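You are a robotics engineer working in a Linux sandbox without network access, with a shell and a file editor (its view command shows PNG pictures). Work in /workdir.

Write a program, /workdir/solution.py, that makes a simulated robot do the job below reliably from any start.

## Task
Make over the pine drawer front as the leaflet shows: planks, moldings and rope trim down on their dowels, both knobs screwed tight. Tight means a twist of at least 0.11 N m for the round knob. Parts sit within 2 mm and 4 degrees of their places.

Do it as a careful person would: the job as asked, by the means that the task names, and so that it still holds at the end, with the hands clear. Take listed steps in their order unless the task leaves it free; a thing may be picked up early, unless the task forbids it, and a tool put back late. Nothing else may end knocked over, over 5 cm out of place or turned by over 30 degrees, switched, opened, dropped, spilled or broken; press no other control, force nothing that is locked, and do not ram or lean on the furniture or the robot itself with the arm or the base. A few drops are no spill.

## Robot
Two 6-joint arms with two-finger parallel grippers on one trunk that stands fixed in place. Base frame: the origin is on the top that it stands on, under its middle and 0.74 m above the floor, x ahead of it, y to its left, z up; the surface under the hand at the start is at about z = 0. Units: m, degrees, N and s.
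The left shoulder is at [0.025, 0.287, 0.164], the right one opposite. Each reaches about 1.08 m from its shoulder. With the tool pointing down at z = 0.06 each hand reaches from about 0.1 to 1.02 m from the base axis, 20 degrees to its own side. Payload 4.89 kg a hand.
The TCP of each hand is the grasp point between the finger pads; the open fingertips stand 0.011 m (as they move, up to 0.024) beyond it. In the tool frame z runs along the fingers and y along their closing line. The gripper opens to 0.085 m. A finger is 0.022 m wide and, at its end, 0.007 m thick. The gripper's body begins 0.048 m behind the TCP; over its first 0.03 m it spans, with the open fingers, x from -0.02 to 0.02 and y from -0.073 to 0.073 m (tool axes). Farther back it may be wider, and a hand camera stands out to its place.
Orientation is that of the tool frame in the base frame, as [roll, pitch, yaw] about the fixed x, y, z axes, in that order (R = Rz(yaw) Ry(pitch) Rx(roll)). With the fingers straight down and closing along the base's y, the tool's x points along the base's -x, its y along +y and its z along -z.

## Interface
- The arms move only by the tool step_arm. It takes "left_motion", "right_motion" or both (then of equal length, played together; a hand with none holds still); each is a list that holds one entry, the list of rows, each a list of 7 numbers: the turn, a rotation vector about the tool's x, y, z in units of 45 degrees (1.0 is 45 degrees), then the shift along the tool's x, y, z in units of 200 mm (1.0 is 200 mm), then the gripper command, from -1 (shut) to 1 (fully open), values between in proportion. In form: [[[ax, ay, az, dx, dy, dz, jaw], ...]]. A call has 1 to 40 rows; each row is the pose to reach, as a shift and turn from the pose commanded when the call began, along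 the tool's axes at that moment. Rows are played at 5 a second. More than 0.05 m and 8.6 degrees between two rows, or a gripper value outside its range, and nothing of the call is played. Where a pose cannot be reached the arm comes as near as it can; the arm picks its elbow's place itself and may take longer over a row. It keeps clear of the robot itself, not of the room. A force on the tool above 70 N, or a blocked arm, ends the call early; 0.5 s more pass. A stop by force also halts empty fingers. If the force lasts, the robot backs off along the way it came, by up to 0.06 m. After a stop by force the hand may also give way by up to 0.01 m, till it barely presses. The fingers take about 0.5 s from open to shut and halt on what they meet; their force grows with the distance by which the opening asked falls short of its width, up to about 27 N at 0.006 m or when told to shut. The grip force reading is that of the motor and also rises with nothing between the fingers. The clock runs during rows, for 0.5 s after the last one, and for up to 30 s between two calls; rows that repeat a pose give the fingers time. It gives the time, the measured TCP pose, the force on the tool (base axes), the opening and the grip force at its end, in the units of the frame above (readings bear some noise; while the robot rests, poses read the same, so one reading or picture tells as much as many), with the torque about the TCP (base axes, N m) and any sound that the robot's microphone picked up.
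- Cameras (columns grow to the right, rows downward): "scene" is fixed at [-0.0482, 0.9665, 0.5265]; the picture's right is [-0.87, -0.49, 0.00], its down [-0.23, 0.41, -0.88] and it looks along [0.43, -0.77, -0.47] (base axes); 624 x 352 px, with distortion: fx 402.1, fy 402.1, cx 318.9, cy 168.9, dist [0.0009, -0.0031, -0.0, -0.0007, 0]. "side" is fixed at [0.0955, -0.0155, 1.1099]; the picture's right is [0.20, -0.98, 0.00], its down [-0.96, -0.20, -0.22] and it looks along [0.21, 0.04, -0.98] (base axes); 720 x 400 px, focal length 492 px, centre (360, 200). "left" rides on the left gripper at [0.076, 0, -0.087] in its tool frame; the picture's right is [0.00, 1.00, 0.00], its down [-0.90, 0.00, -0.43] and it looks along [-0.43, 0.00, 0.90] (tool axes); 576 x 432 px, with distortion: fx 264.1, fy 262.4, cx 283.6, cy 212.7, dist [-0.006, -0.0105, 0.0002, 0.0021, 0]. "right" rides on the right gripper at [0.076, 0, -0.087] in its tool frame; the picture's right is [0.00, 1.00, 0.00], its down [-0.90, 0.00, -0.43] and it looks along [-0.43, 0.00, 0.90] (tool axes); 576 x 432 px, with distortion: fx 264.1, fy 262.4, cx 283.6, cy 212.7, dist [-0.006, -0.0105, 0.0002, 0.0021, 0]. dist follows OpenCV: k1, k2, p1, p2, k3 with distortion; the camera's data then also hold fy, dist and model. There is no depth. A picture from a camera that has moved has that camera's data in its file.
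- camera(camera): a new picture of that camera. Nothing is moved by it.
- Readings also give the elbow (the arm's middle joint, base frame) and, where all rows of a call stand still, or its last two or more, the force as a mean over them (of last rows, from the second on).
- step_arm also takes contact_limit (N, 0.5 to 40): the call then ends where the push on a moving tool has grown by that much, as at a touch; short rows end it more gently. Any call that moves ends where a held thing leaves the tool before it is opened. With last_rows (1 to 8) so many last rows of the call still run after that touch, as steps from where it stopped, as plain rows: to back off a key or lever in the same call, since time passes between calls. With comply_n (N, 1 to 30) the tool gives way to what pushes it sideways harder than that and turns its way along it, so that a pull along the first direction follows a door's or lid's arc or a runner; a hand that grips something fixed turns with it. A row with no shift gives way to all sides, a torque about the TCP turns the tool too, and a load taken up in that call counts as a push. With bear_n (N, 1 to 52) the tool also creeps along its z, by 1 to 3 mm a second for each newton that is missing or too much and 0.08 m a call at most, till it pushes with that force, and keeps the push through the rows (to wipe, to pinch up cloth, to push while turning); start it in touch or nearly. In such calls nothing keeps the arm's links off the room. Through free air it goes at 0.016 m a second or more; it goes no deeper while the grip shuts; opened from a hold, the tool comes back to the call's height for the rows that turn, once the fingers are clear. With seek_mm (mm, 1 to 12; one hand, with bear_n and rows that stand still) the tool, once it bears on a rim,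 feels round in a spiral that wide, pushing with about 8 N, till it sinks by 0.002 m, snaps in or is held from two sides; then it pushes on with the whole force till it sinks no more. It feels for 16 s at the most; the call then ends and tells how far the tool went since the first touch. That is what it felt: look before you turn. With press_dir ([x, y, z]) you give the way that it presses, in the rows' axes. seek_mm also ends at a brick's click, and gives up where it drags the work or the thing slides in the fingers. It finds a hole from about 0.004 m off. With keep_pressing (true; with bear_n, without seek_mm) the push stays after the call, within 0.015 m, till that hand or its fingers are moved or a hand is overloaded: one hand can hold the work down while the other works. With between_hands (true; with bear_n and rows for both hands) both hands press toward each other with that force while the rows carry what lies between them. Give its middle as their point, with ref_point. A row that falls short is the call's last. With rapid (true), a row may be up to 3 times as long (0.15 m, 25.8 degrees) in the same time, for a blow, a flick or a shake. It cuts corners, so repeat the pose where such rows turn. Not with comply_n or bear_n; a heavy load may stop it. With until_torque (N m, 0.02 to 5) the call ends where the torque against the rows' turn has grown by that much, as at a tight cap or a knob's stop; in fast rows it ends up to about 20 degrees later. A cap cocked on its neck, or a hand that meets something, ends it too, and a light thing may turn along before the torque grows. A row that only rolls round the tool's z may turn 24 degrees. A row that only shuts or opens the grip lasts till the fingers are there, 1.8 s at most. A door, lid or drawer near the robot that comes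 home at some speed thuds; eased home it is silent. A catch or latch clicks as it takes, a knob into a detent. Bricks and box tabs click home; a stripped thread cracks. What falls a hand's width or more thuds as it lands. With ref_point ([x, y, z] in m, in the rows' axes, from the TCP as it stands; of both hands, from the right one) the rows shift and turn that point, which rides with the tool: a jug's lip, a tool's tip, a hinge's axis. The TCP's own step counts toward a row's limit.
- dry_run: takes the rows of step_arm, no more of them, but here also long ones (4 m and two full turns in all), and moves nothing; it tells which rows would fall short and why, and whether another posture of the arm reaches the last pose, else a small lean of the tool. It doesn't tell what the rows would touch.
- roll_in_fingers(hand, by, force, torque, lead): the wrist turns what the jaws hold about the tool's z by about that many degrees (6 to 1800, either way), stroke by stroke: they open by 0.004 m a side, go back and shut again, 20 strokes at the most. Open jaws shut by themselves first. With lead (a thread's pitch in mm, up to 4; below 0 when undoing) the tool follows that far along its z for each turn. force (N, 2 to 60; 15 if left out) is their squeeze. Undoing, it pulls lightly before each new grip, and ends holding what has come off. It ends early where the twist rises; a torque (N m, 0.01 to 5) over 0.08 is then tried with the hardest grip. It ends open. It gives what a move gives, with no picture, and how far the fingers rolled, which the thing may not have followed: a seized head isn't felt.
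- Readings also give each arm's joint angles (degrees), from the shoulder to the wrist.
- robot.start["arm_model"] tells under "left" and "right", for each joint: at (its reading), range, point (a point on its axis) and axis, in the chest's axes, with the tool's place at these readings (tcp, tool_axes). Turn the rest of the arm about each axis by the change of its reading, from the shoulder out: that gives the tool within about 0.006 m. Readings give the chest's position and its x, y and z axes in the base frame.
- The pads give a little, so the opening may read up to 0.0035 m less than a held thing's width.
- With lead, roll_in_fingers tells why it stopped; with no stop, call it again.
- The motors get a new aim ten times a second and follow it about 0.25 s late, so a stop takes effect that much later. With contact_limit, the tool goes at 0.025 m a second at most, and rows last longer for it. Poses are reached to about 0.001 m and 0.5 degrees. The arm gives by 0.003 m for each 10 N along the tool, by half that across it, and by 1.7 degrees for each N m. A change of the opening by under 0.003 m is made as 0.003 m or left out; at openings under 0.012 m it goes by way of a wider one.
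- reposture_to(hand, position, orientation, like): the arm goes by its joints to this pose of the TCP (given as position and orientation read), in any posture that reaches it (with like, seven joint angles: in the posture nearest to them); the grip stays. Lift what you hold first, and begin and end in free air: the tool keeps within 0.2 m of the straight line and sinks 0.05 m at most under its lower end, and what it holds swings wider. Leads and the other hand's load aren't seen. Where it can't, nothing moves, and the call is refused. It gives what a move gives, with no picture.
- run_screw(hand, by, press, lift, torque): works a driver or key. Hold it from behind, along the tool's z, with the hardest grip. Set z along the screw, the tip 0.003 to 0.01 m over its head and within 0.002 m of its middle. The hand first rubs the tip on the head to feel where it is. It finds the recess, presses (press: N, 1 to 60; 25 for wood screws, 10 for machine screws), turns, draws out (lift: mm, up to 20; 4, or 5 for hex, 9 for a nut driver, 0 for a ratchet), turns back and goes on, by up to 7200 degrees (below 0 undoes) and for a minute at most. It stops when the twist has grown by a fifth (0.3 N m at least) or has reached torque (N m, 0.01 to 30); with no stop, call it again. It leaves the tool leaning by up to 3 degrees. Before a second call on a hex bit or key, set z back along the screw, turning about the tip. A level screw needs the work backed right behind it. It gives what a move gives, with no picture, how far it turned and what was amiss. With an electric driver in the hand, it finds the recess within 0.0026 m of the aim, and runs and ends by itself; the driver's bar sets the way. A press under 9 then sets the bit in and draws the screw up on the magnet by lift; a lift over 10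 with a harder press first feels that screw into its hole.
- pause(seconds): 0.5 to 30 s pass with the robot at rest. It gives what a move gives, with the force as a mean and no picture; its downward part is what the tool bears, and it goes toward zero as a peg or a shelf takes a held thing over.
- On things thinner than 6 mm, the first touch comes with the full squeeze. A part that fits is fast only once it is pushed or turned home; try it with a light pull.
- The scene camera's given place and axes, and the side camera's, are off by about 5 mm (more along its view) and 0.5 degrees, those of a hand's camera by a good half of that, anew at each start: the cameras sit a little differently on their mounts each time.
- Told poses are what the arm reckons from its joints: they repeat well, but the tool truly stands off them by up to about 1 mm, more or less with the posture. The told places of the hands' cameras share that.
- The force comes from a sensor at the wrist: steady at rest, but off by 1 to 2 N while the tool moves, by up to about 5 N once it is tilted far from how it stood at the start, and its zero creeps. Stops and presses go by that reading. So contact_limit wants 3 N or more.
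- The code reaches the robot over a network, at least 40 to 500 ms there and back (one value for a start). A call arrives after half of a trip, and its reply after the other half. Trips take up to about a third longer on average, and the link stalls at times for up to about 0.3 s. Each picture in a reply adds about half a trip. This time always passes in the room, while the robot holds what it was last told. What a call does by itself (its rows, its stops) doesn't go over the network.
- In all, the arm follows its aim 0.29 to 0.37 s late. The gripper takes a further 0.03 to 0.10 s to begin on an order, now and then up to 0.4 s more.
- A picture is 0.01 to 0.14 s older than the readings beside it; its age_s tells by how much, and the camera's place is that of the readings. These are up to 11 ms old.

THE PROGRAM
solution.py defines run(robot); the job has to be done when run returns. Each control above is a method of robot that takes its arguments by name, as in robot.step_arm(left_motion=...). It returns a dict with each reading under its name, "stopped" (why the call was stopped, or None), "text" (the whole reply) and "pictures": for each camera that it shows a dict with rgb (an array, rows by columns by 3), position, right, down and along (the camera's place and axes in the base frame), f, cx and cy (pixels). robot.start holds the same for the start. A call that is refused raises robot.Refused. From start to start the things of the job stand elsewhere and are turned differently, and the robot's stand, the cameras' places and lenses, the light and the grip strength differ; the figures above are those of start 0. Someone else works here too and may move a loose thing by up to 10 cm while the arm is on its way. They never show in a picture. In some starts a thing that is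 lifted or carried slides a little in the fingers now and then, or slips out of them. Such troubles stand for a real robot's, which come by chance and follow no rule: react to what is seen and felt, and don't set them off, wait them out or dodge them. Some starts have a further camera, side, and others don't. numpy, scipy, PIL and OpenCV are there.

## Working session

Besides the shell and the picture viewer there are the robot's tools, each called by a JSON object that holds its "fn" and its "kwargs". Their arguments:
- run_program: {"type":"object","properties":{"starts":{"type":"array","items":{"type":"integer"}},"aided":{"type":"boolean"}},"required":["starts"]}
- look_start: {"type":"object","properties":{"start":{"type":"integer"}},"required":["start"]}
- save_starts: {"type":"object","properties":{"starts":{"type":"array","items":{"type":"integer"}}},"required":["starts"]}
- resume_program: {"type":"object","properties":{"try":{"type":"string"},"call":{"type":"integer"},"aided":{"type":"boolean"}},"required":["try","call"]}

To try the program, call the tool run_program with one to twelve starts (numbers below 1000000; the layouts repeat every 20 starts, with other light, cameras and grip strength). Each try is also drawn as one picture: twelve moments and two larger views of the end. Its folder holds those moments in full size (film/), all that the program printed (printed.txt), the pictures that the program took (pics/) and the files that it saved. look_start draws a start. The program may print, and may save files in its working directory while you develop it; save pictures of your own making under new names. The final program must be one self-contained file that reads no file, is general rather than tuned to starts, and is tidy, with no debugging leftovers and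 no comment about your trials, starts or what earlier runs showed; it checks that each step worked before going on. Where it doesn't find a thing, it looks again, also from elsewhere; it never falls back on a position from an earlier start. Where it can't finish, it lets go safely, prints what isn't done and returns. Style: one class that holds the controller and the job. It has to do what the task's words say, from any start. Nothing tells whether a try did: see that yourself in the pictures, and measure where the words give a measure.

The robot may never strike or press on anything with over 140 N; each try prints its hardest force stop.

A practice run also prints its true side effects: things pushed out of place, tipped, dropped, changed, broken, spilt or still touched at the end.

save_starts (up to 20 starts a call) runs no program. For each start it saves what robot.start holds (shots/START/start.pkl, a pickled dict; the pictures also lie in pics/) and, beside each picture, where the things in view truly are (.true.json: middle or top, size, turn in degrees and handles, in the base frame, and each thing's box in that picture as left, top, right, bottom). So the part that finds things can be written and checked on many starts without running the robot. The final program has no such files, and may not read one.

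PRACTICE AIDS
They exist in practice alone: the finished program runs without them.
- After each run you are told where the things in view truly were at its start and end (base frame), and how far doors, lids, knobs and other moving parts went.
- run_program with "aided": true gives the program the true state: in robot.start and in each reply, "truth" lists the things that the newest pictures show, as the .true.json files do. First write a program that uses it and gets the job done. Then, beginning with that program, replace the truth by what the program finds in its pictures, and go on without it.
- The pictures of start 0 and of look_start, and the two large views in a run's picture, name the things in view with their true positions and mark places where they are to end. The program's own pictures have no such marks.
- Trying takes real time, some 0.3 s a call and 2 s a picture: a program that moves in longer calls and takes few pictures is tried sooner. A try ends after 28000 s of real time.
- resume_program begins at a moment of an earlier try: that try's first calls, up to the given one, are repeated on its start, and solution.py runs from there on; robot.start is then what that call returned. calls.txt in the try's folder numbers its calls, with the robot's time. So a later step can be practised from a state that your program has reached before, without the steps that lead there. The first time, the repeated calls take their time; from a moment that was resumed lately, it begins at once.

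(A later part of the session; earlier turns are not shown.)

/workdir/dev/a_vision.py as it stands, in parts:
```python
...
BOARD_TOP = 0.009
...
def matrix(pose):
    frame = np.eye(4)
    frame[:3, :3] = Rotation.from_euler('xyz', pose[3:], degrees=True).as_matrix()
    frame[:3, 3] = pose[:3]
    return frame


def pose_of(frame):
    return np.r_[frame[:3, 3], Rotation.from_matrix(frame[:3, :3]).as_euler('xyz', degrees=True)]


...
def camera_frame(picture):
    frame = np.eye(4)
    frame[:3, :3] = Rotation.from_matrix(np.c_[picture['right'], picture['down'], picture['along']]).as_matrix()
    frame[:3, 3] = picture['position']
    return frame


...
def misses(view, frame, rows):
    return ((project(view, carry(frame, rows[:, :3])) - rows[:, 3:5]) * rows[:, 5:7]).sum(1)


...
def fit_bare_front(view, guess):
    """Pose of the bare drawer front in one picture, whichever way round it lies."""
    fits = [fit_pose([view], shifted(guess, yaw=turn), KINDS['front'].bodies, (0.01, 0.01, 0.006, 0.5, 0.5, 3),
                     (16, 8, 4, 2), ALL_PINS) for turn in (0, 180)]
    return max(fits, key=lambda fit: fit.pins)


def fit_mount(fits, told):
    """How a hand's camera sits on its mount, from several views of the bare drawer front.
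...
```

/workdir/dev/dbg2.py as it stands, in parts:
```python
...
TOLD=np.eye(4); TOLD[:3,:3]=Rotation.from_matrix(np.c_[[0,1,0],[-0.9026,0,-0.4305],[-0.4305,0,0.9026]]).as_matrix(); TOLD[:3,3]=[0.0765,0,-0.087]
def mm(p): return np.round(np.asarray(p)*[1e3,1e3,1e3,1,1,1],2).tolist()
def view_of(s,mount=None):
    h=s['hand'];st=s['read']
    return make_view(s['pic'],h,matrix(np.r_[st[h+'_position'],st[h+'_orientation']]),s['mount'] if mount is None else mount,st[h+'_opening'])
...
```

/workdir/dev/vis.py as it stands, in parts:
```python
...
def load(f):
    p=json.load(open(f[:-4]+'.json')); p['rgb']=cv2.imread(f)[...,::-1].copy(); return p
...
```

View /workdir/pics/m1.png

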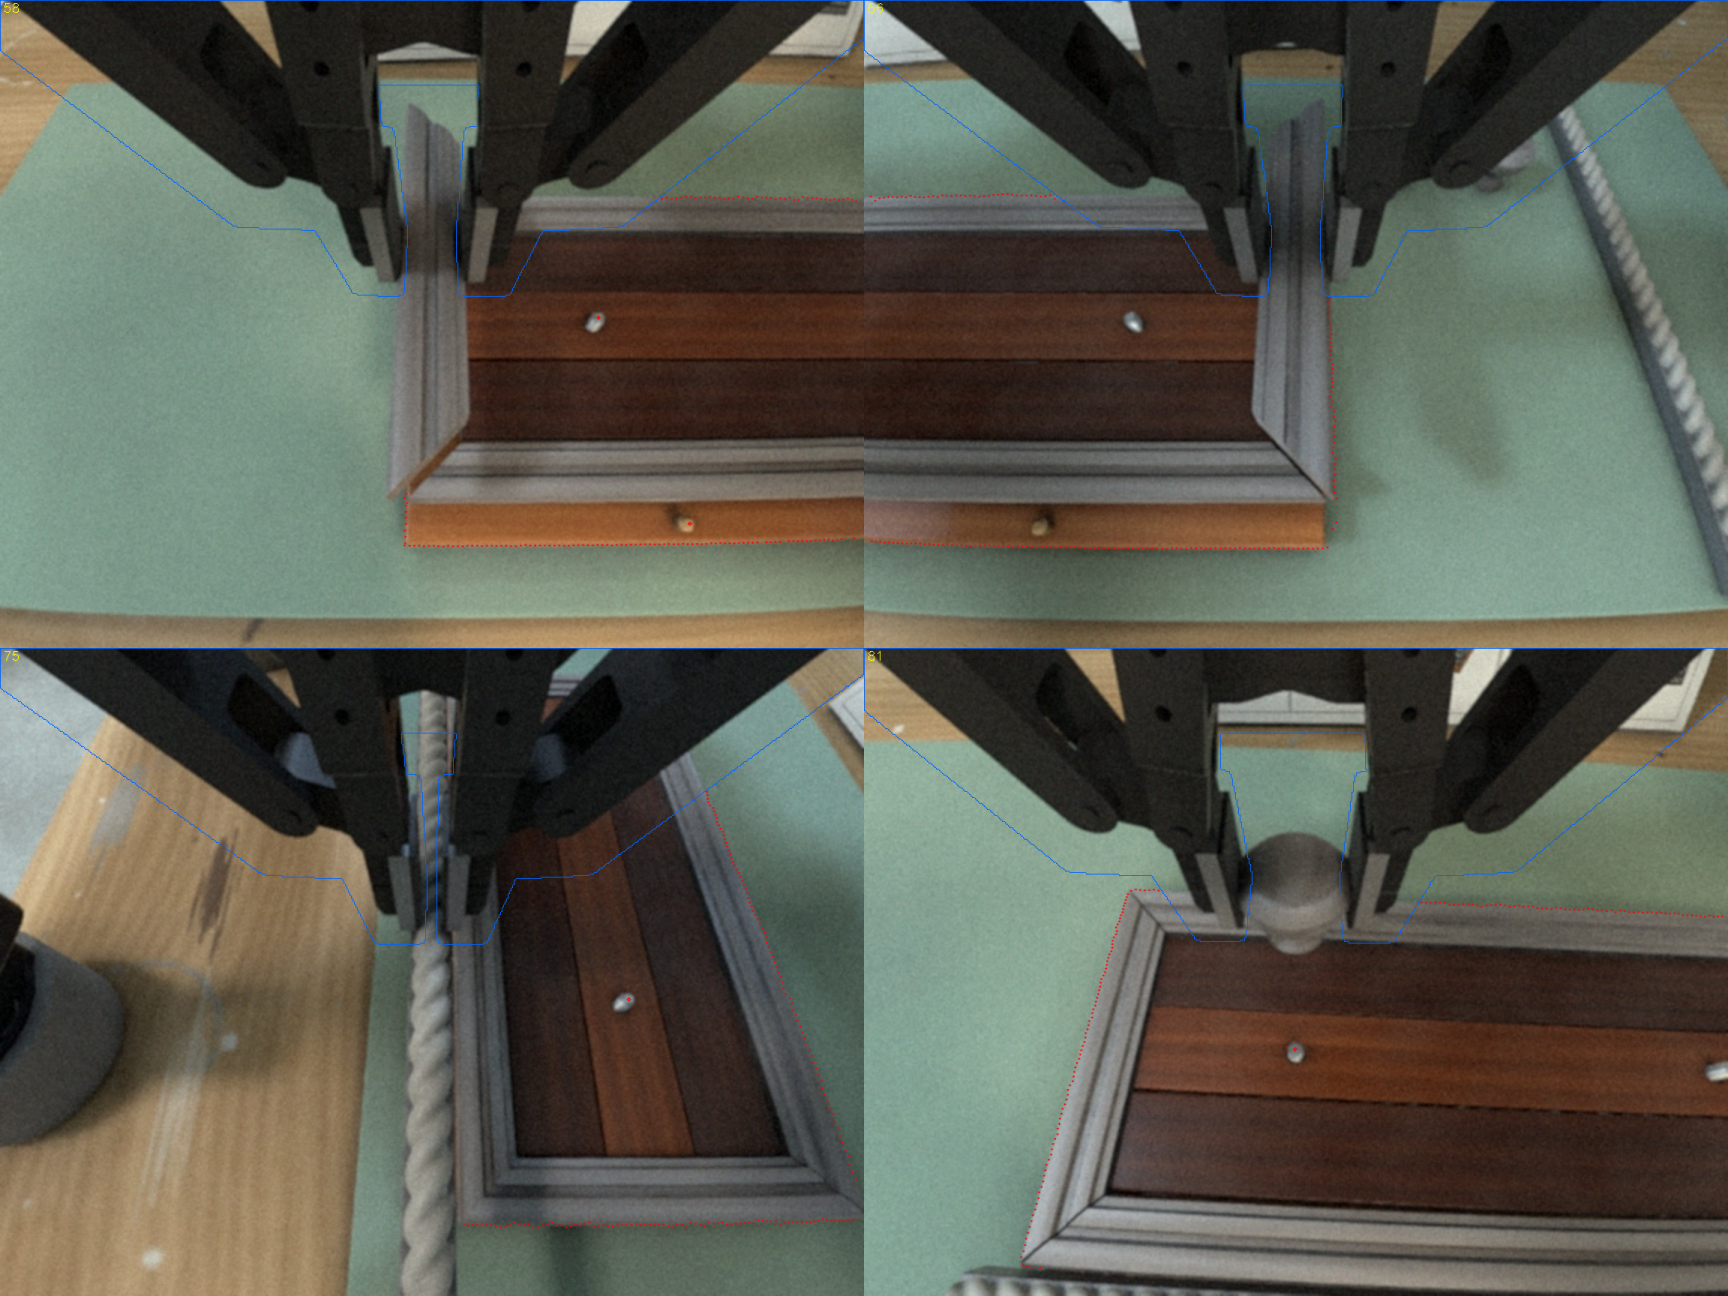

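```bash
cd /workdir; grep -E "gripped|lifted [0-9\[]|\] lifted|down|rolled|stud|Rolled|roll" runs/005_start1/printed.txt | cut -c1-330 | head -70
```

```text
[71.0] gripped [360.1, 305.3, 35.0, -0.0, 0.0, -2.9] F [0.2, 0.9, 0.0] T [-0.13, -0.02, 0.03] o 0.0341 42.6 
[72.9] lifted [360.0, 305.5, 94.9, -0.0, 0.1, -2.9] F [-0.1, 0.6, -1.7] T [-0.08, -0.01, 0.02] o 0.0341 43.0 
[88.3] down; h=0.1 [338.8, 78.8, 53.1, -0.1, 0.0, -93.0] F [-1.0, -0.1, 2.2] T [0.23, -0.09, 0.09] o 0.0341 42.7 
[127.3] gripped [367.0, 438.5, 35.2, 0.1, -0.1, -2.8] F [1.2, 0.5, 0.2] T [-0.07, 0.15, 0.02] o 0.0341 42.7 
[129.3] lifted [366.6, 438.3, 95.4, 0.1, -0.1, -2.7] F [-0.1, 0.4, -1.0] T [-0.09, -0.03, 0.01] o 0.0341 43.0 
[144.6] down; h=-0.0 [269.3, 82.6, 53.2, 0.0, -0.1, -92.9] F [0.5, 0.4, 1.3] T [-0.16, 0.06, 0.04] o 0.0341 42.9 
[190.0] gripped [363.9, 371.6, 37.6, -0.1, 0.2, -2.9] F [-1.6, 0.6, 1.1] T [-0.12, -0.29, 0.01] o 0.0341 42.9 
[191.9] lifted [363.7, 371.5, 97.6, -0.1, 0.4, -2.9] F [-0.6, 1.1, -1.3] T [-0.16, -0.09, 0.04] o 0.0341 42.7 
[207.5] down; h=6.7 [304.2, 80.1, 62.3, 0.0, -0.1, -93.2] F [-0.3, 0.0, 2.7] T [0.01, 0.01, 0.0] o 0.0341 43.2 
[242.0] gripped [482.9, 72.4, 42.1, -0.2, -0.2, 86.9] F [-0.4, 0.0, 1.4] T [-0.05, -0.02, 0.03] o 0.0216 42.3 
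[244.0] lifted [482.9, 72.6, 102.2, -0.2, -0.2, 86.9] F [-0.2, -0.5, -1.1] T [0.06, -0.03, 0.0] o 0.0216 42.6 
[257.3] down; h=3.6 [370.4, 77.7, 63.7, -0.3, -0.2, 87.0] F [-0.9, -0.1, 0.8] T [0.05, -0.1, 0.03] o 0.0216 42.9 
[294.6] gripped [428.6, 74.8, 41.6, 0.0, -0.1, 87.0] F [-0.1, -0.3, 0.5] T [0.09, -0.02, 0.0] o 0.0216 43.0 
[296.4] lifted [428.4, 74.4, 101.7, 0.1, 0.0, 87.0] F [-0.1, -0.4, -0.6] T [0.05, 0.0, -0.02] o 0.0216 42.8 
[310.0] down; h=3.7 [241.9, 84.4, 63.3, 0.0, -0.1, 87.3] F [-0.3, 0.0, 0.9] T [0.03, -0.06, -0.01] o 0.0216 43.0 
[348.0] gripped [282.2, -138.4, 42.1, -0.1, 0.1, -3.0] F [0.1, 0.1, -0.2] T [-0.01, -0.03, 0.01] o 0.0216 42.4 
[350.0] lifted [281.7, -138.3, 101.9, -0.1, 0.1, -3.0] F [-0.6, -0.5, -0.9] T [0.07, -0.07, 0.0] o 0.0216 42.8 
[364.3] down; h=3.5 [314.6, 239.9, 63.6, 0.2, -0.2, -3.0] F [-0.2, 0.3, 1.1] T [-0.02, -0.07, 0.0] o 0.0216 42.5 
[405.4] gripped [279.3, -193.4, 41.9, -0.1, -0.1, -2.4] F [-0.4, -0.2, -0.1] T [0.03, -0.03, 0.0] o 0.0216 42.8 
[407.4] lifted [279.4, -193.3, 101.6, -0.1, -0.1, -2.4] F [0.2, -0.3, -0.7] T [0.05, 0.03, -0.01] o 0.0216 43.2 
[416.7] down; h=10.4 [297.9, -77.2, 70.3, 0.1, 0.1, -2.8] F [0.1, -0.3, 2.1] T [0.07, -0.02, -0.01] o 0.0216 43.0 
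[452.1] gripped [328.3, -266.6, 45.1, 0.0, 0.0, -2.6] F [0.4, -0.6, 2.3] T [0.1, 0.23, -0.01] o 0.0079 42.4 
[454.1] lifted [328.2, -266.4, 105.4, 0.0, 0.0, -2.6] F [-0.4, -0.2, -0.3] T [0.03, -0.04, -0.02] o 0.0079 42.9 
[468.8] down; h=6.8 [223.0, 85.7, 69.9, 0.0, 0.0, 87.3] F [-0.3, 0.0, 0.3] T [0.03, -0.05, 0.0] o 0.0079 43.1 
[507.1] gripped [416.4, -145.0, 50.1, -0.1, 0.2, 89.8] F [-0.2, -0.2, 0.0] T [0.02, -0.03, -0.01] o 0.036 42.8 
   stud [0.75 0.75] 0.9540113244239351
[521.9] down h=-6.9 [310.2, 165.8, 81.0, 0.3, 0.4, -0.1] F [0.0, 0.0, 0.6] T [-0.02, 0.06, -0.01] o 0.0353 43.2 
fingers rolled: 720.0
strokes: 6 {'stopped': None, 'time': 577.7, 'fingers rolled': 720.0, 'strokes': 6, 'pictures': {}}
[577.7] rolled h=-7.7 [309.1, 165.9, 80.2, 0.5, 0.2, -0.3] F [0.5, 0.0, 0.2] T [0.0, 0.07, 0.0] o 0.0521 0.0 
fingers rolled: 720.0
strokes: 6 {'stopped': None, 'time': 633.8, 'fingers rolled': 720.0, 'strokes': 6, 'pictures': {}}
[633.8] rolled h=-9.1 [308.6, 165.6, 78.8, 0.6, 0.1, -0.2] F [-0.3, -0.2, 0.1] T [0.03, -0.05, -0.01] o 0.0521 0.1 
fingers rolled: 720.0
strokes: 6 {'stopped': None, 'time': 689.6, 'fingers rolled': 720.0, 'strokes': 6, 'pictures': {}}
[689.6] rolled h=-10.0 [307.4, 166.5, 77.9, 0.9, -0.0, -0.2] F [-0.1, -0.4, -0.5] T [0.06, 0.0, 0.01] o 0.0521 0.0 
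fingers rolled: 0.0
stopped: the twist at the wrist rose to the torque asked for {'stopped': 'the twist at the wrist rose to the torque asked for', 'time': 703.3, 'fingers rolled': 0.0, 'strokes': 2, 'pictures': {}}
[703.3] rolled h=-9.8 [307.4, 166.0, 78.1, 0.7, 0.0, -9.9] F [-0.2, 0.3, -0.9] T [-0.04, -0.02, 0.0] o 0.0521 0.0 
[715.0] gripped [413.1, -207.6, 50.6, 0.1, 0.0, 90.1] F [0.1, -0.3, -0.4] T [0.05, -0.02, 0.0] o 0.036 42.1 
   stud [-0.25 -0.9 ] 0.955685688134317
[724.3] down h=-9.0 [302.2, -3.3, 78.9, 0.1, 0.0, -0.1] F [-0.5, -0.5, 0.0] T [0.07, -0.08, 0.01] o 0.0331 35.4 
fingers rolled: 110.0
stopped: the grip shut on nothing {'stopped': 'the grip shut on nothing', 'time': 745.3, 'fingers rolled': 110.0, 'strokes': 2, 'pictures': {}}
[745.3] rolled h=-12.9 [301.1, -3.5, 75.0, -0.5, 0.0, 69.9] F [-0.6, -0.5, 0.5] T [0.09, -0.08, 0.0] o 0.0 34.8 
fingers rolled: 0.0
stopped: the jaws are shut, and hold nothing {'stopped': 'the jaws are shut, and hold nothing', 'time': 747.8, 'fingers rolled': 0.0, 'strokes': 0, 'pictures': {}}
[747.8] rolled h=-12.9 [301.1, -3.5, 75.0, -0.5, 0.0, 69.9] F [-0.4, -0.2, 0.4] T [0.04, -0.05, 0.0] o 0.0 34.6 
fingers rolled: 0.0
stopped: the jaws are shut, and hold nothing {'stopped': 'the jaws are shut, and hold nothing', 'time': 750.3, 'fingers rolled': 0.0, 'strokes': 0, 'pictures': {}}
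[750.3] rolled h=-12.8 [301.1, -3.5, 75.1, -0.5, 0.0, 69.9] F [-0.5, -0.4, 0.2] T [0.06, -0.07, 0.01] o 0.0 35.4 
fingers rolled: 0.0
stopped: the jaws are shut, and hold nothing {'stopped': 'the jaws are shut, and hold nothing', 'time': 752.8, 'fingers rolled': 0.0, 'strokes': 0, 'pictures': {}}
[752.8] rolled h=-12.8 [301.1, -3.5, 75.1, -0.5, 0.0, 69.9] F [-0.3, -0.2, 0.0] T [0.04, -0.04, 0.0] o 0.0 34.5 
```

```bash
cd /workdir; grep -hE "MOVED|EVENT|ends|missed|lies|STOP" runs/007_start*/printed.txt | grep -v "contact" | cut -c1-260 | head -50
```

```text
missed knob [ -0.56828115  -1.71648011 -53.7046623   66.8          0.        ]
   STOP stopped in row 9 (left hand): the held thing left the tool; the comman
EVENT drilled plank 0 back t 80.3 d [-0.7, 1.2, -11.8, 0.0, 0.0] o 0.0344 0.0 24.0 ([0.348, 0.37, 0.015], 1.0, 0, [0.009, 0.021]) []
   ends ([0.348, 0.37, 0.015], 1.0, 0, [0.009, 0.021])
EVENT short molding 0 out t 127.8 d [-0.0, -0.6, -2.6, 0.1, 1.0] o 0.0216 0.0216 44.0 ([0.269, -0.034, 0.07], -135.0, 1, [0.061, 0.079]) []
missed knob [  0.32765106  -1.10540308 -54.50266717  64.4          0.        ]
EVENT dark plank 0 back t 51.9 d [-0.3, -0.3, -2.6, -0.3, 0.0] o 0.0339 0.0339 32.0 ([0.375, 0.304, 0.025], 0.0, 0, [0.018, 0.031]) []
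EVENT long molding 0 out t 108.9 d [-0.2, -0.5, -2.4, 0.2, 0.0] o 0.0216 0.0216 31.9 ([0.387, 0.076, 0.07], -45.0, 0, [0.061, 0.079]) []
missed knob [ -0.24207006  -0.9299728  -52.90960738  66.6          0.        ]
EVENT long molding 0 back t 88.5 d [-0.2, -0.1, 3.4, 0.7, 5.0] o 0.0216 0.0216 41.9 ([0.407, -0.015, 0.034], -90.0, 5, [0.01, 0.058]) []
missed knob [  0.18171544  -1.3873819  -51.8974195   72.4          0.        ]
```

```bash
cd /workdir; for n in 20 21 22 23 25 27 28 29 35 36; do echo "== $n"; cut -c1-250 runs/007_start$n/printed.txt | grep -vE "^\s*$" | grep -iE "knob|SHORT|MOVED" | head -5; done; python3 - <<'E'
import pickle,numpy as np
for n in (20,21,22,23):
    S=pickle.load(open(f'runs/007_start{n}/shots.pkl','rb'))
    for s in S:
        if 'knob' in s['tag']:
            r=s['read']; p=np.array(r['right_position'])
            t=min([t for t in s['truth'] if 'knob' in t['name']],key=lambda t:np.linalg.norm(t['centre'][:2]-p[:2]))
            print(n,s['tag'],r['right_position'],r['right_opening'],t['centre'],t['tilt'],t['foot_top_z'])
E
```

```text
== 20
== 21
== 22
   SHORT [0.4, -1.9, 29.83, -0.2, -0.2, 23.2] ; short by 0.003 m and 9.0 degrees)
missed knob [ -0.56828115  -1.71648011 -53.7046623   66.8          0.        ]
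   SHORT [0.9, -2.8, -21.67, -0.5, -0.1, 22.9] ; short by 0.005 m and 6.0 degrees)
== 23
== 25
== 27
EVENT short molding 0 out t 127.8 d [-0.0, -0.6, -2.6, 0.1, 1.0] o 0.0216 0.0216 44.0 ([0.269, -0.034, 0.07], -135.0, 1, [0.061, 0.079]) []
   SHORT [0.9, -0.9, 30.63, -0.1, -0.1, 25.6] ; short by 0.002 m and 5.0 degrees)
missed knob [  0.32765106  -1.10540308 -54.50266717  64.4          0.        ]
   SHORT [0.5, -1.9, -21.87, -0.2, -0.1, 25.3] ; short by 0.005 m and 6.0 degrees)
== 28
   SHORT [0.5, -1.2, 29.03, -0.5, -0.2, 23.3] ; short by 0.004 m and 9.0 degrees)
missed knob [ -0.24207006  -0.9299728  -52.90960738  66.6          0.        ]
   SHORT [0.8, -3.1, -21.97, -0.5, 0.2, 23.0] ; short by 0.005 m and 6.0 degrees)
== 29
== 35
== 36
   SHORT [0.6, -1.2, 28.03, -0.0, 0.1, 18.6] ort by 0.002 m and 5.0 degrees)
missed knob [  0.18171544  -1.3873819  -51.8974195   72.4          0.        ]
   SHORT [0.7, -2.1, -23.07, -0.4, 0.1, 18.2] ort by 0.008 m and 6.0 degrees)
20 pick knob [0.4331, -0.1439, 0.102] 0.05 [0.433, -0.144, 0.026] 0 [0.009, 0.044]
20 grip knob [0.4325, -0.144, 0.0502] 0.036 [0.433, -0.144, 0.026] 0 [0.009, 0.044]
20 out knob [0.3654, -0.0355, 0.1049] 0.036 [0.366, -0.035, 0.081] 0 [0.064, 0.099]
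20 back knob [0.4333, -0.1441, 0.0619] 0.036 [0.434, -0.144, 0.038] 0 [0.021, 0.056]
20 pick knob [0.433, -0.1439, 0.1015] 0.0504 [0.434, -0.144, 0.026] 0 [0.009, 0.044]
20 grip knob [0.4339, -0.1436, 0.0497] 0.036 [0.434, -0.144, 0.026] 0 [0.009, 0.044]
20 out knob [0.3659, -0.0359, 0.1051] 0.036 [0.366, -0.036, 0.082] 0 [0.065, 0.1]
20 back knob [0.4344, -0.1438, 0.0624] 0.036 [0.434, -0.144, 0.039] 0 [0.022, 0.057]
21 pick knob [0.4152, -0.1449, 0.1022] 0.0499 [0.415, -0.145, 0.026] 0 [0.009, 0.044]
21 grip knob [0.4145, -0.1449, 0.0494] 0.0358 [0.415, -0.145, 0.027] 1 [0.009, 0.045]
21 out knob [0.3555, -0.0321, 0.1049] 0.0358 [0.356, -0.033, 0.082] 1 [0.064, 0.1]
21 back knob [0.4151, -0.1451, 0.0619] 0.0358 [0.416, -0.145, 0.039] 1 [0.021, 0.057]
21 pick knob [0.4148, -0.1452, 0.102] 0.0509 [0.416, -0.146, 0.026] 0 [0.009, 0.044]
21 grip knob [0.416, -0.1455, 0.0498] 0.0358 [0.416, -0.146, 0.026] 0 [0.009, 0.044]
21 out knob [0.3572, -0.0324, 0.1047] 0.0358 [0.357, -0.033, 0.081] 0 [0.064, 0.099]
21 back knob [0.4156, -0.1461, 0.0623] 0.0358 [0.415, -0.146, 0.039] 0 [0.021, 0.056]
22 pick knob [0.4523, -0.1438, 0.1015] 0.0502 [0.452, -0.144, 0.026] 0 [0.009, 0.044]
22 grip knob [0.4524, -0.1459, 0.0797] 0.0 [0.452, -0.144, 0.026] 0 [0.009, 0.044]
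22 pick knob [0.4519, -0.1442, 0.1016] 0.0498 [0.452, -0.144, 0.026] 0 [0.009, 0.044]
22 grip knob [0.4521, -0.1443, 0.0498] 0.0361 [0.452, -0.144, 0.026] 0 [0.009, 0.044]
22 out knob [0.3792, -0.0449, 0.1052] 0.0361 [0.379, -0.045, 0.082] 0 [0.064, 0.099]
22 back knob [0.452, -0.1441, 0.0616] 0.0361 [0.452, -0.144, 0.038] 0 [0.021, 0.056]
23 pick knob [0.4363, -0.202, 0.1014] 0.0499 [0.436, -0.202, 0.026] 0 [0.009, 0.044]
23 grip knob [0.4357, -0.2022, 0.0493] 0.036 [0.436, -0.202, 0.027] 0 [0.009, 0.044]
23 out knob [0.3728, -0.0908, 0.1047] 0.036 [0.373, -0.091, 0.082] 0 [0.064, 0.099]
23 back knob [0.4359, -0.202, 0.0619] 0.036 [0.437, -0.202, 0.039] 0 [0.022, 0.057]
23 pick knob [0.4361, -0.2022, 0.1022] 0.0505 [0.437, -0.202, 0.026] 0 [0.009, 0.044]
23 grip knob [0.4364, -0.2017, 0.0499] 0.036 [0.437, -0.202, 0.026] 0 [0.009, 0.044]
23 out knob [0.3734, -0.0916, 0.1047] 0.036 [0.374, -0.091, 0.081] 0 [0.064, 0.099]
23 back knob [0.4366, -0.2019, 0.0618] 0.036 [0.438, -0.202, 0.038] 0 [0.021, 0.056]
```

```bash
cd /workdir/dev; grep -h STOP ../runs/005_start1/printed.txt | sort | uniq -c | sort -rn | head -3; cat > t17.py <<'E'
from dbg2 import *
S=pickle.load(open('../runs/005_start1/shots.pkl','rb'))
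print({k:S[3]['pic'][k] for k in('position','right','down','along')})
for h in('left','right'):
    D=[]
    for s in S:
        if s['hand']!=h: continue
        st=s['read']; T=matrix(np.r_[st[h+'_position'],st[h+'_orientation']])
        D.append(mm(pose_of(np.linalg.inv(TOLD)@np.linalg.inv(T)@camera_frame(s['pic']))))
    D=np.array(D); print(h,D.mean(0),D.std(0),np.abs(D-D.mean(0)).max(0))
# refit mount with picture frames
for h,idx in(('right',range(5)),('left',range(5,10))):
  for mode in(0,1):
    g=np.array([0.3,0.078,BOARD_TOP,0,0,-92.]); fits=[]
    for i in idx:
        v=view_of(S[i],TOLD)
        if mode: v.camera=camera_frame(S[i]['pic']); v.tool=v.camera@np.linalg.inv(TOLD)
        fits.append(fit_bare_front(v,g))
    M,F,w=fit_mount(fits,TOLD)
    r=np.concatenate([misses(f.seen[0][0],matrix(F),f.seen[0][1])[f.seen[0][1][:,8]==2] for f in fits])
    print(h,mode,mm(pose_of(np.linalg.inv(TOLD)@M)),mm(F),np.sqrt(np.mean(r**2)))
E
python3 t17.py; grep -rh "left the tool" ../runs/007_start*/printed.txt | head -2; python3 - <<'E'
import pickle
S=pickle.load(open('/workdir/runs/005_start1/shots.pkl','rb'))
print(S[16]['read'])
import glob
for f in glob.glob('/workdir/runs/007_start*/shots.pkl'):
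    for s in pickle.load(open(f,'rb')):
        if s['read'].get('stopped') and 'left the' in s['read']['stopped']: print(s['read']['stopped'])
E
```

```text
      9    STOP stopped in row 8 (right hand): the force on the tool changed by as much as was asked; the commanded pose now lies on the
      6    STOP stopped in row 7 (right hand): the force on the tool changed by as much as was asked; the commanded pose now lies on the
      5    STOP stopped in row 8 (left hand): the force on the tool changed by as much as was asked; the commanded pose now lies on the 
{'position': array([0.2961, 0.2279, 0.182 ]), 'right': array([ 1.    ,  0.0029, -0.0001]), 'down': array([ 0.0027, -0.9026,  0.4306]), 'along': array([ 0.0012, -0.4306, -0.9025])}
left [ 0.1531 -0.4809  0.0191  0.0519 -0.0034  0.0894] [0.6947 0.2935 0.2037 0.0651 0.0376 0.0362] [1.1631 1.1809 0.6009 0.1619 0.1034 0.0794]
right [ 0.3672  0.1105  0.055  -0.0409 -0.0059  0.0811] [0.1779 0.3666 0.2409 0.0445 0.0706 0.0356] [0.5972 0.8405 0.565  0.1309 0.1941 0.0911]
right 0 [-2.36, -1.96, -1.21, 0.1, 0.06, -0.09] [297.62, 81.37, 9.0, 0.0, 0.0, -92.87] 0.5531657539195268
right 1 [-2.11, -2.08, -1.89, 0.03, 0.01, -0.18] [297.26, 81.96, 9.0, 0.0, 0.0, -92.88] 0.485571705027448
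left 0 [-0.75, -1.14, 4.52, -0.01, 0.01, 0.24] [295.85, 80.58, 9.0, 0.0, 0.0, -92.88] 0.5625233379281064
left 1 [-0.43, -1.02, 4.46, 0.04, -0.03, 0.19] [295.36, 81.73, 9.0, 0.0, 0.0, -92.92] 0.5349698932866347
   STOP stopped in row 9 (left hand): the held thing left the tool; the comman
{'stopped': "stopped in row 8 (left hand): the force on the tool changed by as much as was asked; the commanded pose now lies on the row's line, as far along as the tool got", 'time': 88.3, 'left_position': [0.3388, 0.0788, 0.0531], 'left_orientation': [-179.9, 0.0, 87.0], 'left_wrist_force': [-1.0, -0.1, 2.2], 'left_torque': [0.23, -0.09, 0.09], 'left_opening': 0.0341, 'left_grasp_force': 42.7, 'left_joint angles': [33.0, 7.6, 0.0, 130.1, 137.6, 89.9, -60.0], 'left_elbow': [0.1029, 0.3839, 0.5851], 'right_position': [0.3802, -0.3606, 0.2391], 'right_orientation': [-180.0, 0.0, -179.7], 'right_wrist_force': [-0.4, 0.3, -0.4], 'right_torque': [-0.02, -0.05, -0.01], 'right_opening': 0.0852, 'right_grasp_force': 0.0, 'right_joint angles': [-13.8, -26.6, 0.0, 125.8, 99.2, 90.0, -14.1], 'right_elbow': [-0.1229, -0.368, 0.544], "left joints allow a turn about the tool's z of": [110.0, -230.0], 'chest position': [0.0001, -0.0, 0.1638], 'chest axes': [[1.0, 0.0, 0.0], [0.0, 1.0, 0.0], [0.0, 0.0, 1.0]], 'stopped in row 8 (left hand)': "the force on the tool changed by as much as was asked; the commanded pose now lies on the row's line, as far along as the tool got", 'truth': [{'name': 'pine drawer front', 'centre': [0.297, 0.081, 0.028], 'size': [0.34, 0.166, 0.038], 'yaw': -93.0, 'tilt': 0, 'foot_top_z': [0.009, 0.047]}, {'name': 'long molding', 'centre': [0.427, 0.074, 0.017], 'size': [0.339, 0.022, 0.017], 'yaw': -93.0, 'tilt': 0, 'foot_top_z': [0.009, 0.026]}, {'name': 'long molding', 'centre':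 [0.481, 0.071, 0.017], 'size': [0.339, 0.022, 0.017], 'yaw': 87.0, 'tilt': 0, 'foot_top_z': [0.009, 0.026]}, {'name': 'short molding', 'centre': [0.28, -0.138, 0.017], 'size': [0.149, 0.022, 0.017], 'yaw': 177.0, 'tilt': 0, 'foot_top_z': [0.009, 0.026]}, {'name': 'short molding', 'centre': [0.277, -0.194, 0.017], 'size': [0.149, 0.022, 0.017], 'yaw': -3.0, 'tilt': 0, 'foot_top_z': [0.009, 0.026]}, {'name': 'drilled plank', 'centre': [0.365, 0.373, 0.015], 'size': [0.295, 0.034, 0.012], 'yaw': -3.0, 'tilt': 0, 'foot_top_z': [0.009, 0.021]}, {'name': 'dark plank', 'centre': [0.339, 0.078, 0.033], 'size': [0.295, 0.034, 0.012], 'yaw': -93.0, 'tilt': 0, 'foot_top_z': [0.027, 0.039]}, {'name': 'dark plank', 'centre': [0.368, 0.44, 0.015], 'size': [0.295, 0.034, 0.012], 'yaw': -3.0, 'tilt': 0, 'foot_top_z': [0.009, 0.021]}, {'name': 'rope trim', 'centre': [0.344, -0.267, 0.017], 'size': [0.34, 0.014, 0.016], 'yaw': -3.0, 'tilt': 0, 'foot_top_z': [0.009, 0.025]}, {'name': 'round knob', 'centre': [0.415, -0.146, 0.026], 'size': [0.036, 0.036, 0.035], 'yaw': -93.0, 'tilt': 0, 'foot_top_z': [0.009, 0.044]}, {'name': 'round knob', 'centre': [0.412, -0.208, 0.026], 'size': [0.036, 0.036, 0.035], 'yaw': -93.0, 'tilt': 0, 'foot_top_z': [0.009, 0.044]}, {'name': 'drawer front work board', 'centre': [0.361, 0.077, 0.005], 'size': [0.9, 0.35, 0.009], 'yaw': -93.0, 'tilt': 0, 'foot_top_z': [0.0, 0.009]}, {'name': 'drawer front leaflet', 'centre': [0.673, 0.071, 0.133], 'size': [0.42, 0.193, 0.265], 'yaw': -90.0, 'tilt': 0, 'foot_top_z': [0.0, 0.265]}]}
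stopped in row 9 (left hand): the held thing left the tool; the commanded pose is now the measured one
```

```bash
cd /workdir/dev; cat > t18.py <<'E'
from dbg2 import *
S=pickle.load(open('../runs/005_start1/shots.pkl','rb'))
for h in('left','right'):
    for i,s in enumerate(S):
        if s['hand']!=h or i%2 and i>10: continue
        st=s['read']; T=matrix(np.r_[st[h+'_position'],st[h+'_orientation']]); C=camera_frame(s['pic'])@np.linalg.inv(TOLD)
        r=Rotation.from_matrix(C[:3,:3]@T[:3,:3].T).as_rotvec(degrees=True)
        print(i,h[0],s['tag'][:10].ljust(10),st[h+'_position'],'%.0f'%st[h+'_orientation'][2],np.round((C[:3,3]-T[:3,3])*1e3,1),np.round(r,2))
E
python3 t18.py
```

```text
5 l cal        [0.3475, 0.081, 0.1653] -180 [-0.5  1.  -0.4] [ 0.04 -0.03 -0.02]
6 l cal        [0.3173, -0.0185, 0.0954] 180 [-0.5  1.1 -0.1] [ 0.04  0.01 -0.04]
7 l cal        [0.2975, 0.0114, 0.0949] -90 [-0.3  1.1 -0.1] [ 0.11  0.02 -0.13]
8 l cal        [0.2976, 0.1511, 0.0957] 90 [-0.6  1.  -0.8] [ 0.14  0.01 -0.08]
9 l cal        [0.3176, 0.1815, 0.0951] -180 [-0.3  0.6 -0.1] [ 0.04  0.02 -0.13]
10 l pick dark  [0.4981, 0.299, 0.0975] 177 [-0.6  0.7 -0.2] [ 0.07 -0.   -0.11]
12 l grip dark  [0.3601, 0.3053, 0.035] 177 [-0.4  1.  -0.2] [ 0.11 -0.   -0.11]
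14 l front      [0.3414, 0.1487, 0.1075] 87 [-0.5  0.8 -0.4] [ 0.11 -0.06 -0.09]
16 l down dark  [0.3388, 0.0788, 0.0531] 87 [-0.5  0.5 -0.3] [ 0.07 -0.02  0.  ]
18 l pressed da [0.3388, 0.0785, 0.1227] 87 [-0.2  0.6 -0.4] [ 0.11 -0.02 -0.1 ]
20 l pick dark  [0.3683, 0.4397, 0.0973] 177 [-0.4  0.8 -0.4] [ 0.06  0.03 -0.05]
22 l lift dark  [0.3666, 0.4383, 0.0954] 177 [-0.2  0.8 -0. ] [ 0.05  0.04 -0.11]
24 l hover dark [0.2691, 0.0818, 0.065] 87 [-0.7  0.9 -0.5] [ 0.1   0.02 -0.09]
26 l released d [0.2686, 0.0821, 0.1131] 87 [-0.3  0.7 -0.2] [ 0.13  0.02 -0.08]
28 l pick drill [0.5032, 0.3655, 0.0976] 177 [-0.3  0.7 -0.5] [ 0.13 -0.04 -0.04]
30 l grip drill [0.3639, 0.3716, 0.0376] 177 [-0.1  1.  -0. ] [ 0.09 -0.04 -0.13]
32 l front      [0.308, 0.1505, 0.111] 87 [-0.4  1.  -0.4] [ 0.1  -0.04 -0.08]
34 l down drill [0.3042, 0.0801, 0.0623] 87 [-0.5  0.9 -0.7] [ 0.14 -0.07 -0.09]
36 l pressed dr [0.3044, 0.0799, 0.1251] 87 [-0.6  0.8 -0.1] [ 0.07 -0.02 -0.08]
0 r cal        [0.3472, 0.0814, 0.1651] 180 [-0.7  0.2 -0. ] [ 0.09 -0.01 -0.13]
1 r cal        [0.3173, -0.0191, 0.0954] 180 [-0.2  0.2  0. ] [ 0.06 -0.03 -0.07]
2 r cal        [0.297, 0.0116, 0.0944] -90 [-0.4  0.8  0.2] [ 0.06 -0.03 -0.04]
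3 r cal        [0.2966, 0.1511, 0.095] 90 [-0.3  0.3  0. ] [ 0.09  0.01 -0.03]
4 r cal        [0.3168, 0.1813, 0.0948] 180 [-0.2  0.4  0. ] [ 0.13 -0.01 -0.08]
38 r pick long  [0.4793, 0.0711, 0.0976] -93 [-0.1  0.5  0. ] [ 0.07  0.01 -0.07]
40 r lift long  [0.4829, 0.0726, 0.1022] -93 [-0.   0.8  0.1] [ 0.08  0.   -0.07]
42 r hover long [0.3705, 0.0775, 0.0722] -93 [-0.1  0.5 -0.1] [ 0.1   0.   -0.04]
44 r released l [0.3705, 0.0766, 0.1198] -93 [-0.3  0.5  0.1] [ 0.07 -0.01 -0.11]
46 r pick long  [0.4348, 0.2333, 0.0983] -93 [-0.2  0.3  0.5] [ 0.07 -0.03 -0.14]
48 r grip long  [0.4286, 0.0748, 0.0416] -93 [-0.1  0.7  0.2] [ 0.04 -0.   -0.06]
50 r front      [0.239, 0.0141, 0.1144] -93 [-0.1  0.9  0.1] [ 0.11 -0.08 -0.06]
52 r down long  [0.2419, 0.0844, 0.0633] -93 [-0.2  0.6  0.2] [ 0.04 -0.04 -0.12]
54 r pressed lo [0.2419, 0.0835, 0.1292] -93 [-0.3  0.7 -0.1] [ 0.05 -0.19 -0.08]
56 r grip short [0.2822, -0.1384, 0.0421] 177 [-0.2  0.6  0.1] [ 0.12 -0.04 -0.08]
58 r front      [0.3134, 0.2397, 0.1161] 177 [-0.6  0.5  0.1] [ 0.08 -0.   -0.06]
60 r down short [0.3146, 0.2399, 0.0636] 177 [-0.2  0.1 -0.1] [ 0.04  0.01 -0.05]
62 r pressed sh [0.3141, 0.2399, 0.1304] 177 [-0.4  0.3 -0.2] [ 0.03 -0.04 -0.08]
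64 r grip short [0.2793, -0.1934, 0.0419] 178 [-0.3  0.5 -0.1] [ 0.13 -0.03 -0.12]
66 r front      [0.298, -0.0768, 0.1148] 177 [0.1 0.3 0.1] [ 0.11 -0.06 -0.08]
68 r down short [0.2979, -0.0772, 0.0703] 177 [-0.1  0.5  0.1] [ 0.06  0.05 -0.03]
70 r pressed sh [0.298, -0.0778, 0.1302] 177 [0.1 0.2 0. ] [ 0.07 -0.02 -0.04]
72 r pick rope  [0.3441, -0.2674, 0.0975] 177 [-0.1  0.4 -0.2] [ 0.09 -0.03 -0.04]
74 r lift rope  [0.3282, -0.2664, 0.1054] 177 [-0.   0.5  0.1] [ 0.09 -0.03 -0.07]
76 r hover rope [0.2227, 0.0864, 0.0756] -93 [-0.3  0.7  0.2] [ 0.06 -0.05 -0.12]
78 r released r [0.2223, 0.0859, 0.1233] -93 [-0.3  0.6 -0.3] [ 0.05 -0.06 -0.12]
80 r pick knob  [0.4146, -0.1463, 0.1022] -90 [-0.1  0.8  0.3] [ 0.04 -0.05 -0.12]
82 r hover knob [0.3104, 0.166, 0.0913] 180 [-0.3  0.3  0.5] [ 0.11 -0.06 -0.09]
84 r rolled     [0.3091, 0.1659, 0.0802] 180 [-0.3  0.6 -0. ] [ 0.06 -0.03 -0.11]
86 r rolled     [0.3074, 0.1665, 0.0779] 180 [0.1 0.5 0.1] [ 0.05  0.02 -0.04]
88 r pick knob  [0.4132, -0.2074, 0.1021] -90 [-0.1  0.7  0.1] [ 0.04 -0.07 -0.07]
90 r hover knob [0.3019, -0.0034, 0.0914] 180 [0.  0.3 0.1] [ 0.12 -0.01 -0.04]
92 r rolled     [0.3011, -0.0035, 0.075] -110 [-0.1  0.7 -0.1] [ 0.12  0.   -0.03]
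94 r rolled     [0.3011, -0.0035, 0.0751] -110 [-0.1  0.7 -0.2] [ 0.11 -0.   -0.03]
```

```bash
cd /workdir; python3 - <<'E'
import json,glob
for n in range(20):
    T={}
    for f in glob.glob(f'shots/{n}/pics/*.true.json'):
        d=json.load(open(f)); d=d if isinstance(d,list) else d.get('things',d)
        for t in d: T[(t['name'],tuple(t['centre']))]=t
    T=list(T.values())
    b=[t for t in T if 'board' in t['name']][0]; fr=[t for t in T if t['name']=='pine drawer front'][0]
    print(n,'board',b['centre'][:2],b['yaw'],'front',fr['centre'][:2],fr['yaw'],[(t['name'][:9],t['centre'],t['yaw'],t['tilt'],t['foot_top_z']) for t in T if (t['tilt']>0 or t['foot_top_z'][0]<0.0085) and 'board' not in t['name'] and 'leaf' not in t['name']], len(T))
E
```

```text
0 board [0.363, 0.074] -89.0 front [0.298, 0.073] -89.0 [('dark plan', [0.356, 0.532, 0.014], 13.0, 9, [0.0, 0.027])] 13
1 board [0.361, 0.077] -93.0 front [0.297, 0.081] -93.0 [] 13
2 board [0.387, 0.076] -90.0 front [0.307, 0.055] 87.0 [] 13
3 board [0.375, 0.019] -91.0 front [0.31, 0.02] -91.0 [] 13
4 board [0.39, 0.021] -91.0 front [0.325, 0.022] -91.0 [] 13Traceback (most recent call last):
  File "<stdin>", line 8, in <module>
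IndexError: list index out of range
```

```bash
cd /workdir; ls shots; python3 - <<'E'
import json,glob,os
for n in sorted(int(x) for x in os.listdir('shots')):
    T={}
    for f in glob.glob(f'shots/{n}/pics/*.true.json'):
        d=json.load(open(f)); d=d if isinstance(d,list) else d.get('things',d)
        for t in d: T[(t['name'],tuple(t['centre']))]=t
    T=list(T.values())
    b=[t for t in T if 'board' in t['name']]; fr=[t for t in T if t['name'].endswith('pine drawer front')]
    print(n,'board',[(q['centre'][:2],q['yaw']) for q in b],'front',[(q['centre'][:2],q['yaw']) for q in fr],[(t['name'][:9],t['centre'],t['yaw'],t['tilt'],t['foot_top_z']) for t in T if (t['tilt']>0 or t['foot_top_z'][0]<0.0085) and 'board' not in t['name'] and 'leaf' not in t['name']], len(T), sorted({t['name'] for t in T}-{'pine drawer front','dark plank','drilled plank','long molding','short molding','rope trim','round knob','drawer front work board','drawer front leaflet'}))
E
```

```text
0
1
10
11
12
13
14
15
16
17
18
19
2
3
4
5
6
7
8
9
0 board [([0.363, 0.074], -89.0)] front [([0.298, 0.073], -89.0)] [('dark plan', [0.356, 0.532, 0.014], 13.0, 9, [0.0, 0.027])] 13 []
1 board [([0.361, 0.077], -93.0)] front [([0.297, 0.081], -93.0)] [] 13 []
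2 board [([0.387, 0.076], -90.0)] front [([0.307, 0.055], 87.0)] [] 13 []
3 board [([0.375, 0.019], -91.0)] front [([0.31, 0.02], -91.0)] [] 13 []
4 board [([0.39, 0.021], -91.0)] front [([0.325, 0.022], -91.0)] [] 13 []
5 board [] front [([0.303, 0.072], -89.0)] [] 12 []
6 board [([0.357, 0.069], -90.0)] front [([0.292, 0.07], -90.0)] [] 13 []
7 board [([0.337, 0.076], -90.0)] front [([0.272, 0.076], -90.0)] [] 13 []
8 board [([0.387, 0.076], -90.0)] front [([0.322, 0.076], -90.0)] [] 13 []
9 board [([0.358, 0.071], -91.0)] front [([0.293, 0.072], -91.0)] [] 13 []
10 board [([0.337, 0.076], -90.0)] front [([0.272, 0.076], -90.0)] [] 13 []
11 board [([0.379, 0.07], -91.0)] front [([0.314, 0.071], -91.0)] [] 13 []
12 board [([0.331, 0.07], -89.0)] front [([0.266, 0.069], -89.0)] [] 13 []
13 board [([0.319, 0.02], -90.0)] front [([0.254, 0.02], -90.0)] [] 13 []
14 board [([0.363, 0.076], -90.0)] front [([0.298, 0.076], -90.0)] [] 13 []
15 board [([0.38, 0.071], -91.0)] front [([0.315, 0.073], -91.0)] [] 13 []
16 board [([0.342, 0.025], -90.0)] front [([0.277, 0.025], -90.0)] [] 13 []
17 board [([0.387, 0.076], -90.0)] front [([0.322, 0.076], -90.0)] [] 13 []
18 board [([0.361, -0.025], -90.0)] front [([0.296, -0.025], -90.0)] [] 13 []
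19 board [([0.371, 0.073], -88.0)] front [([0.306, 0.071], -88.0)] [] 13 []
```

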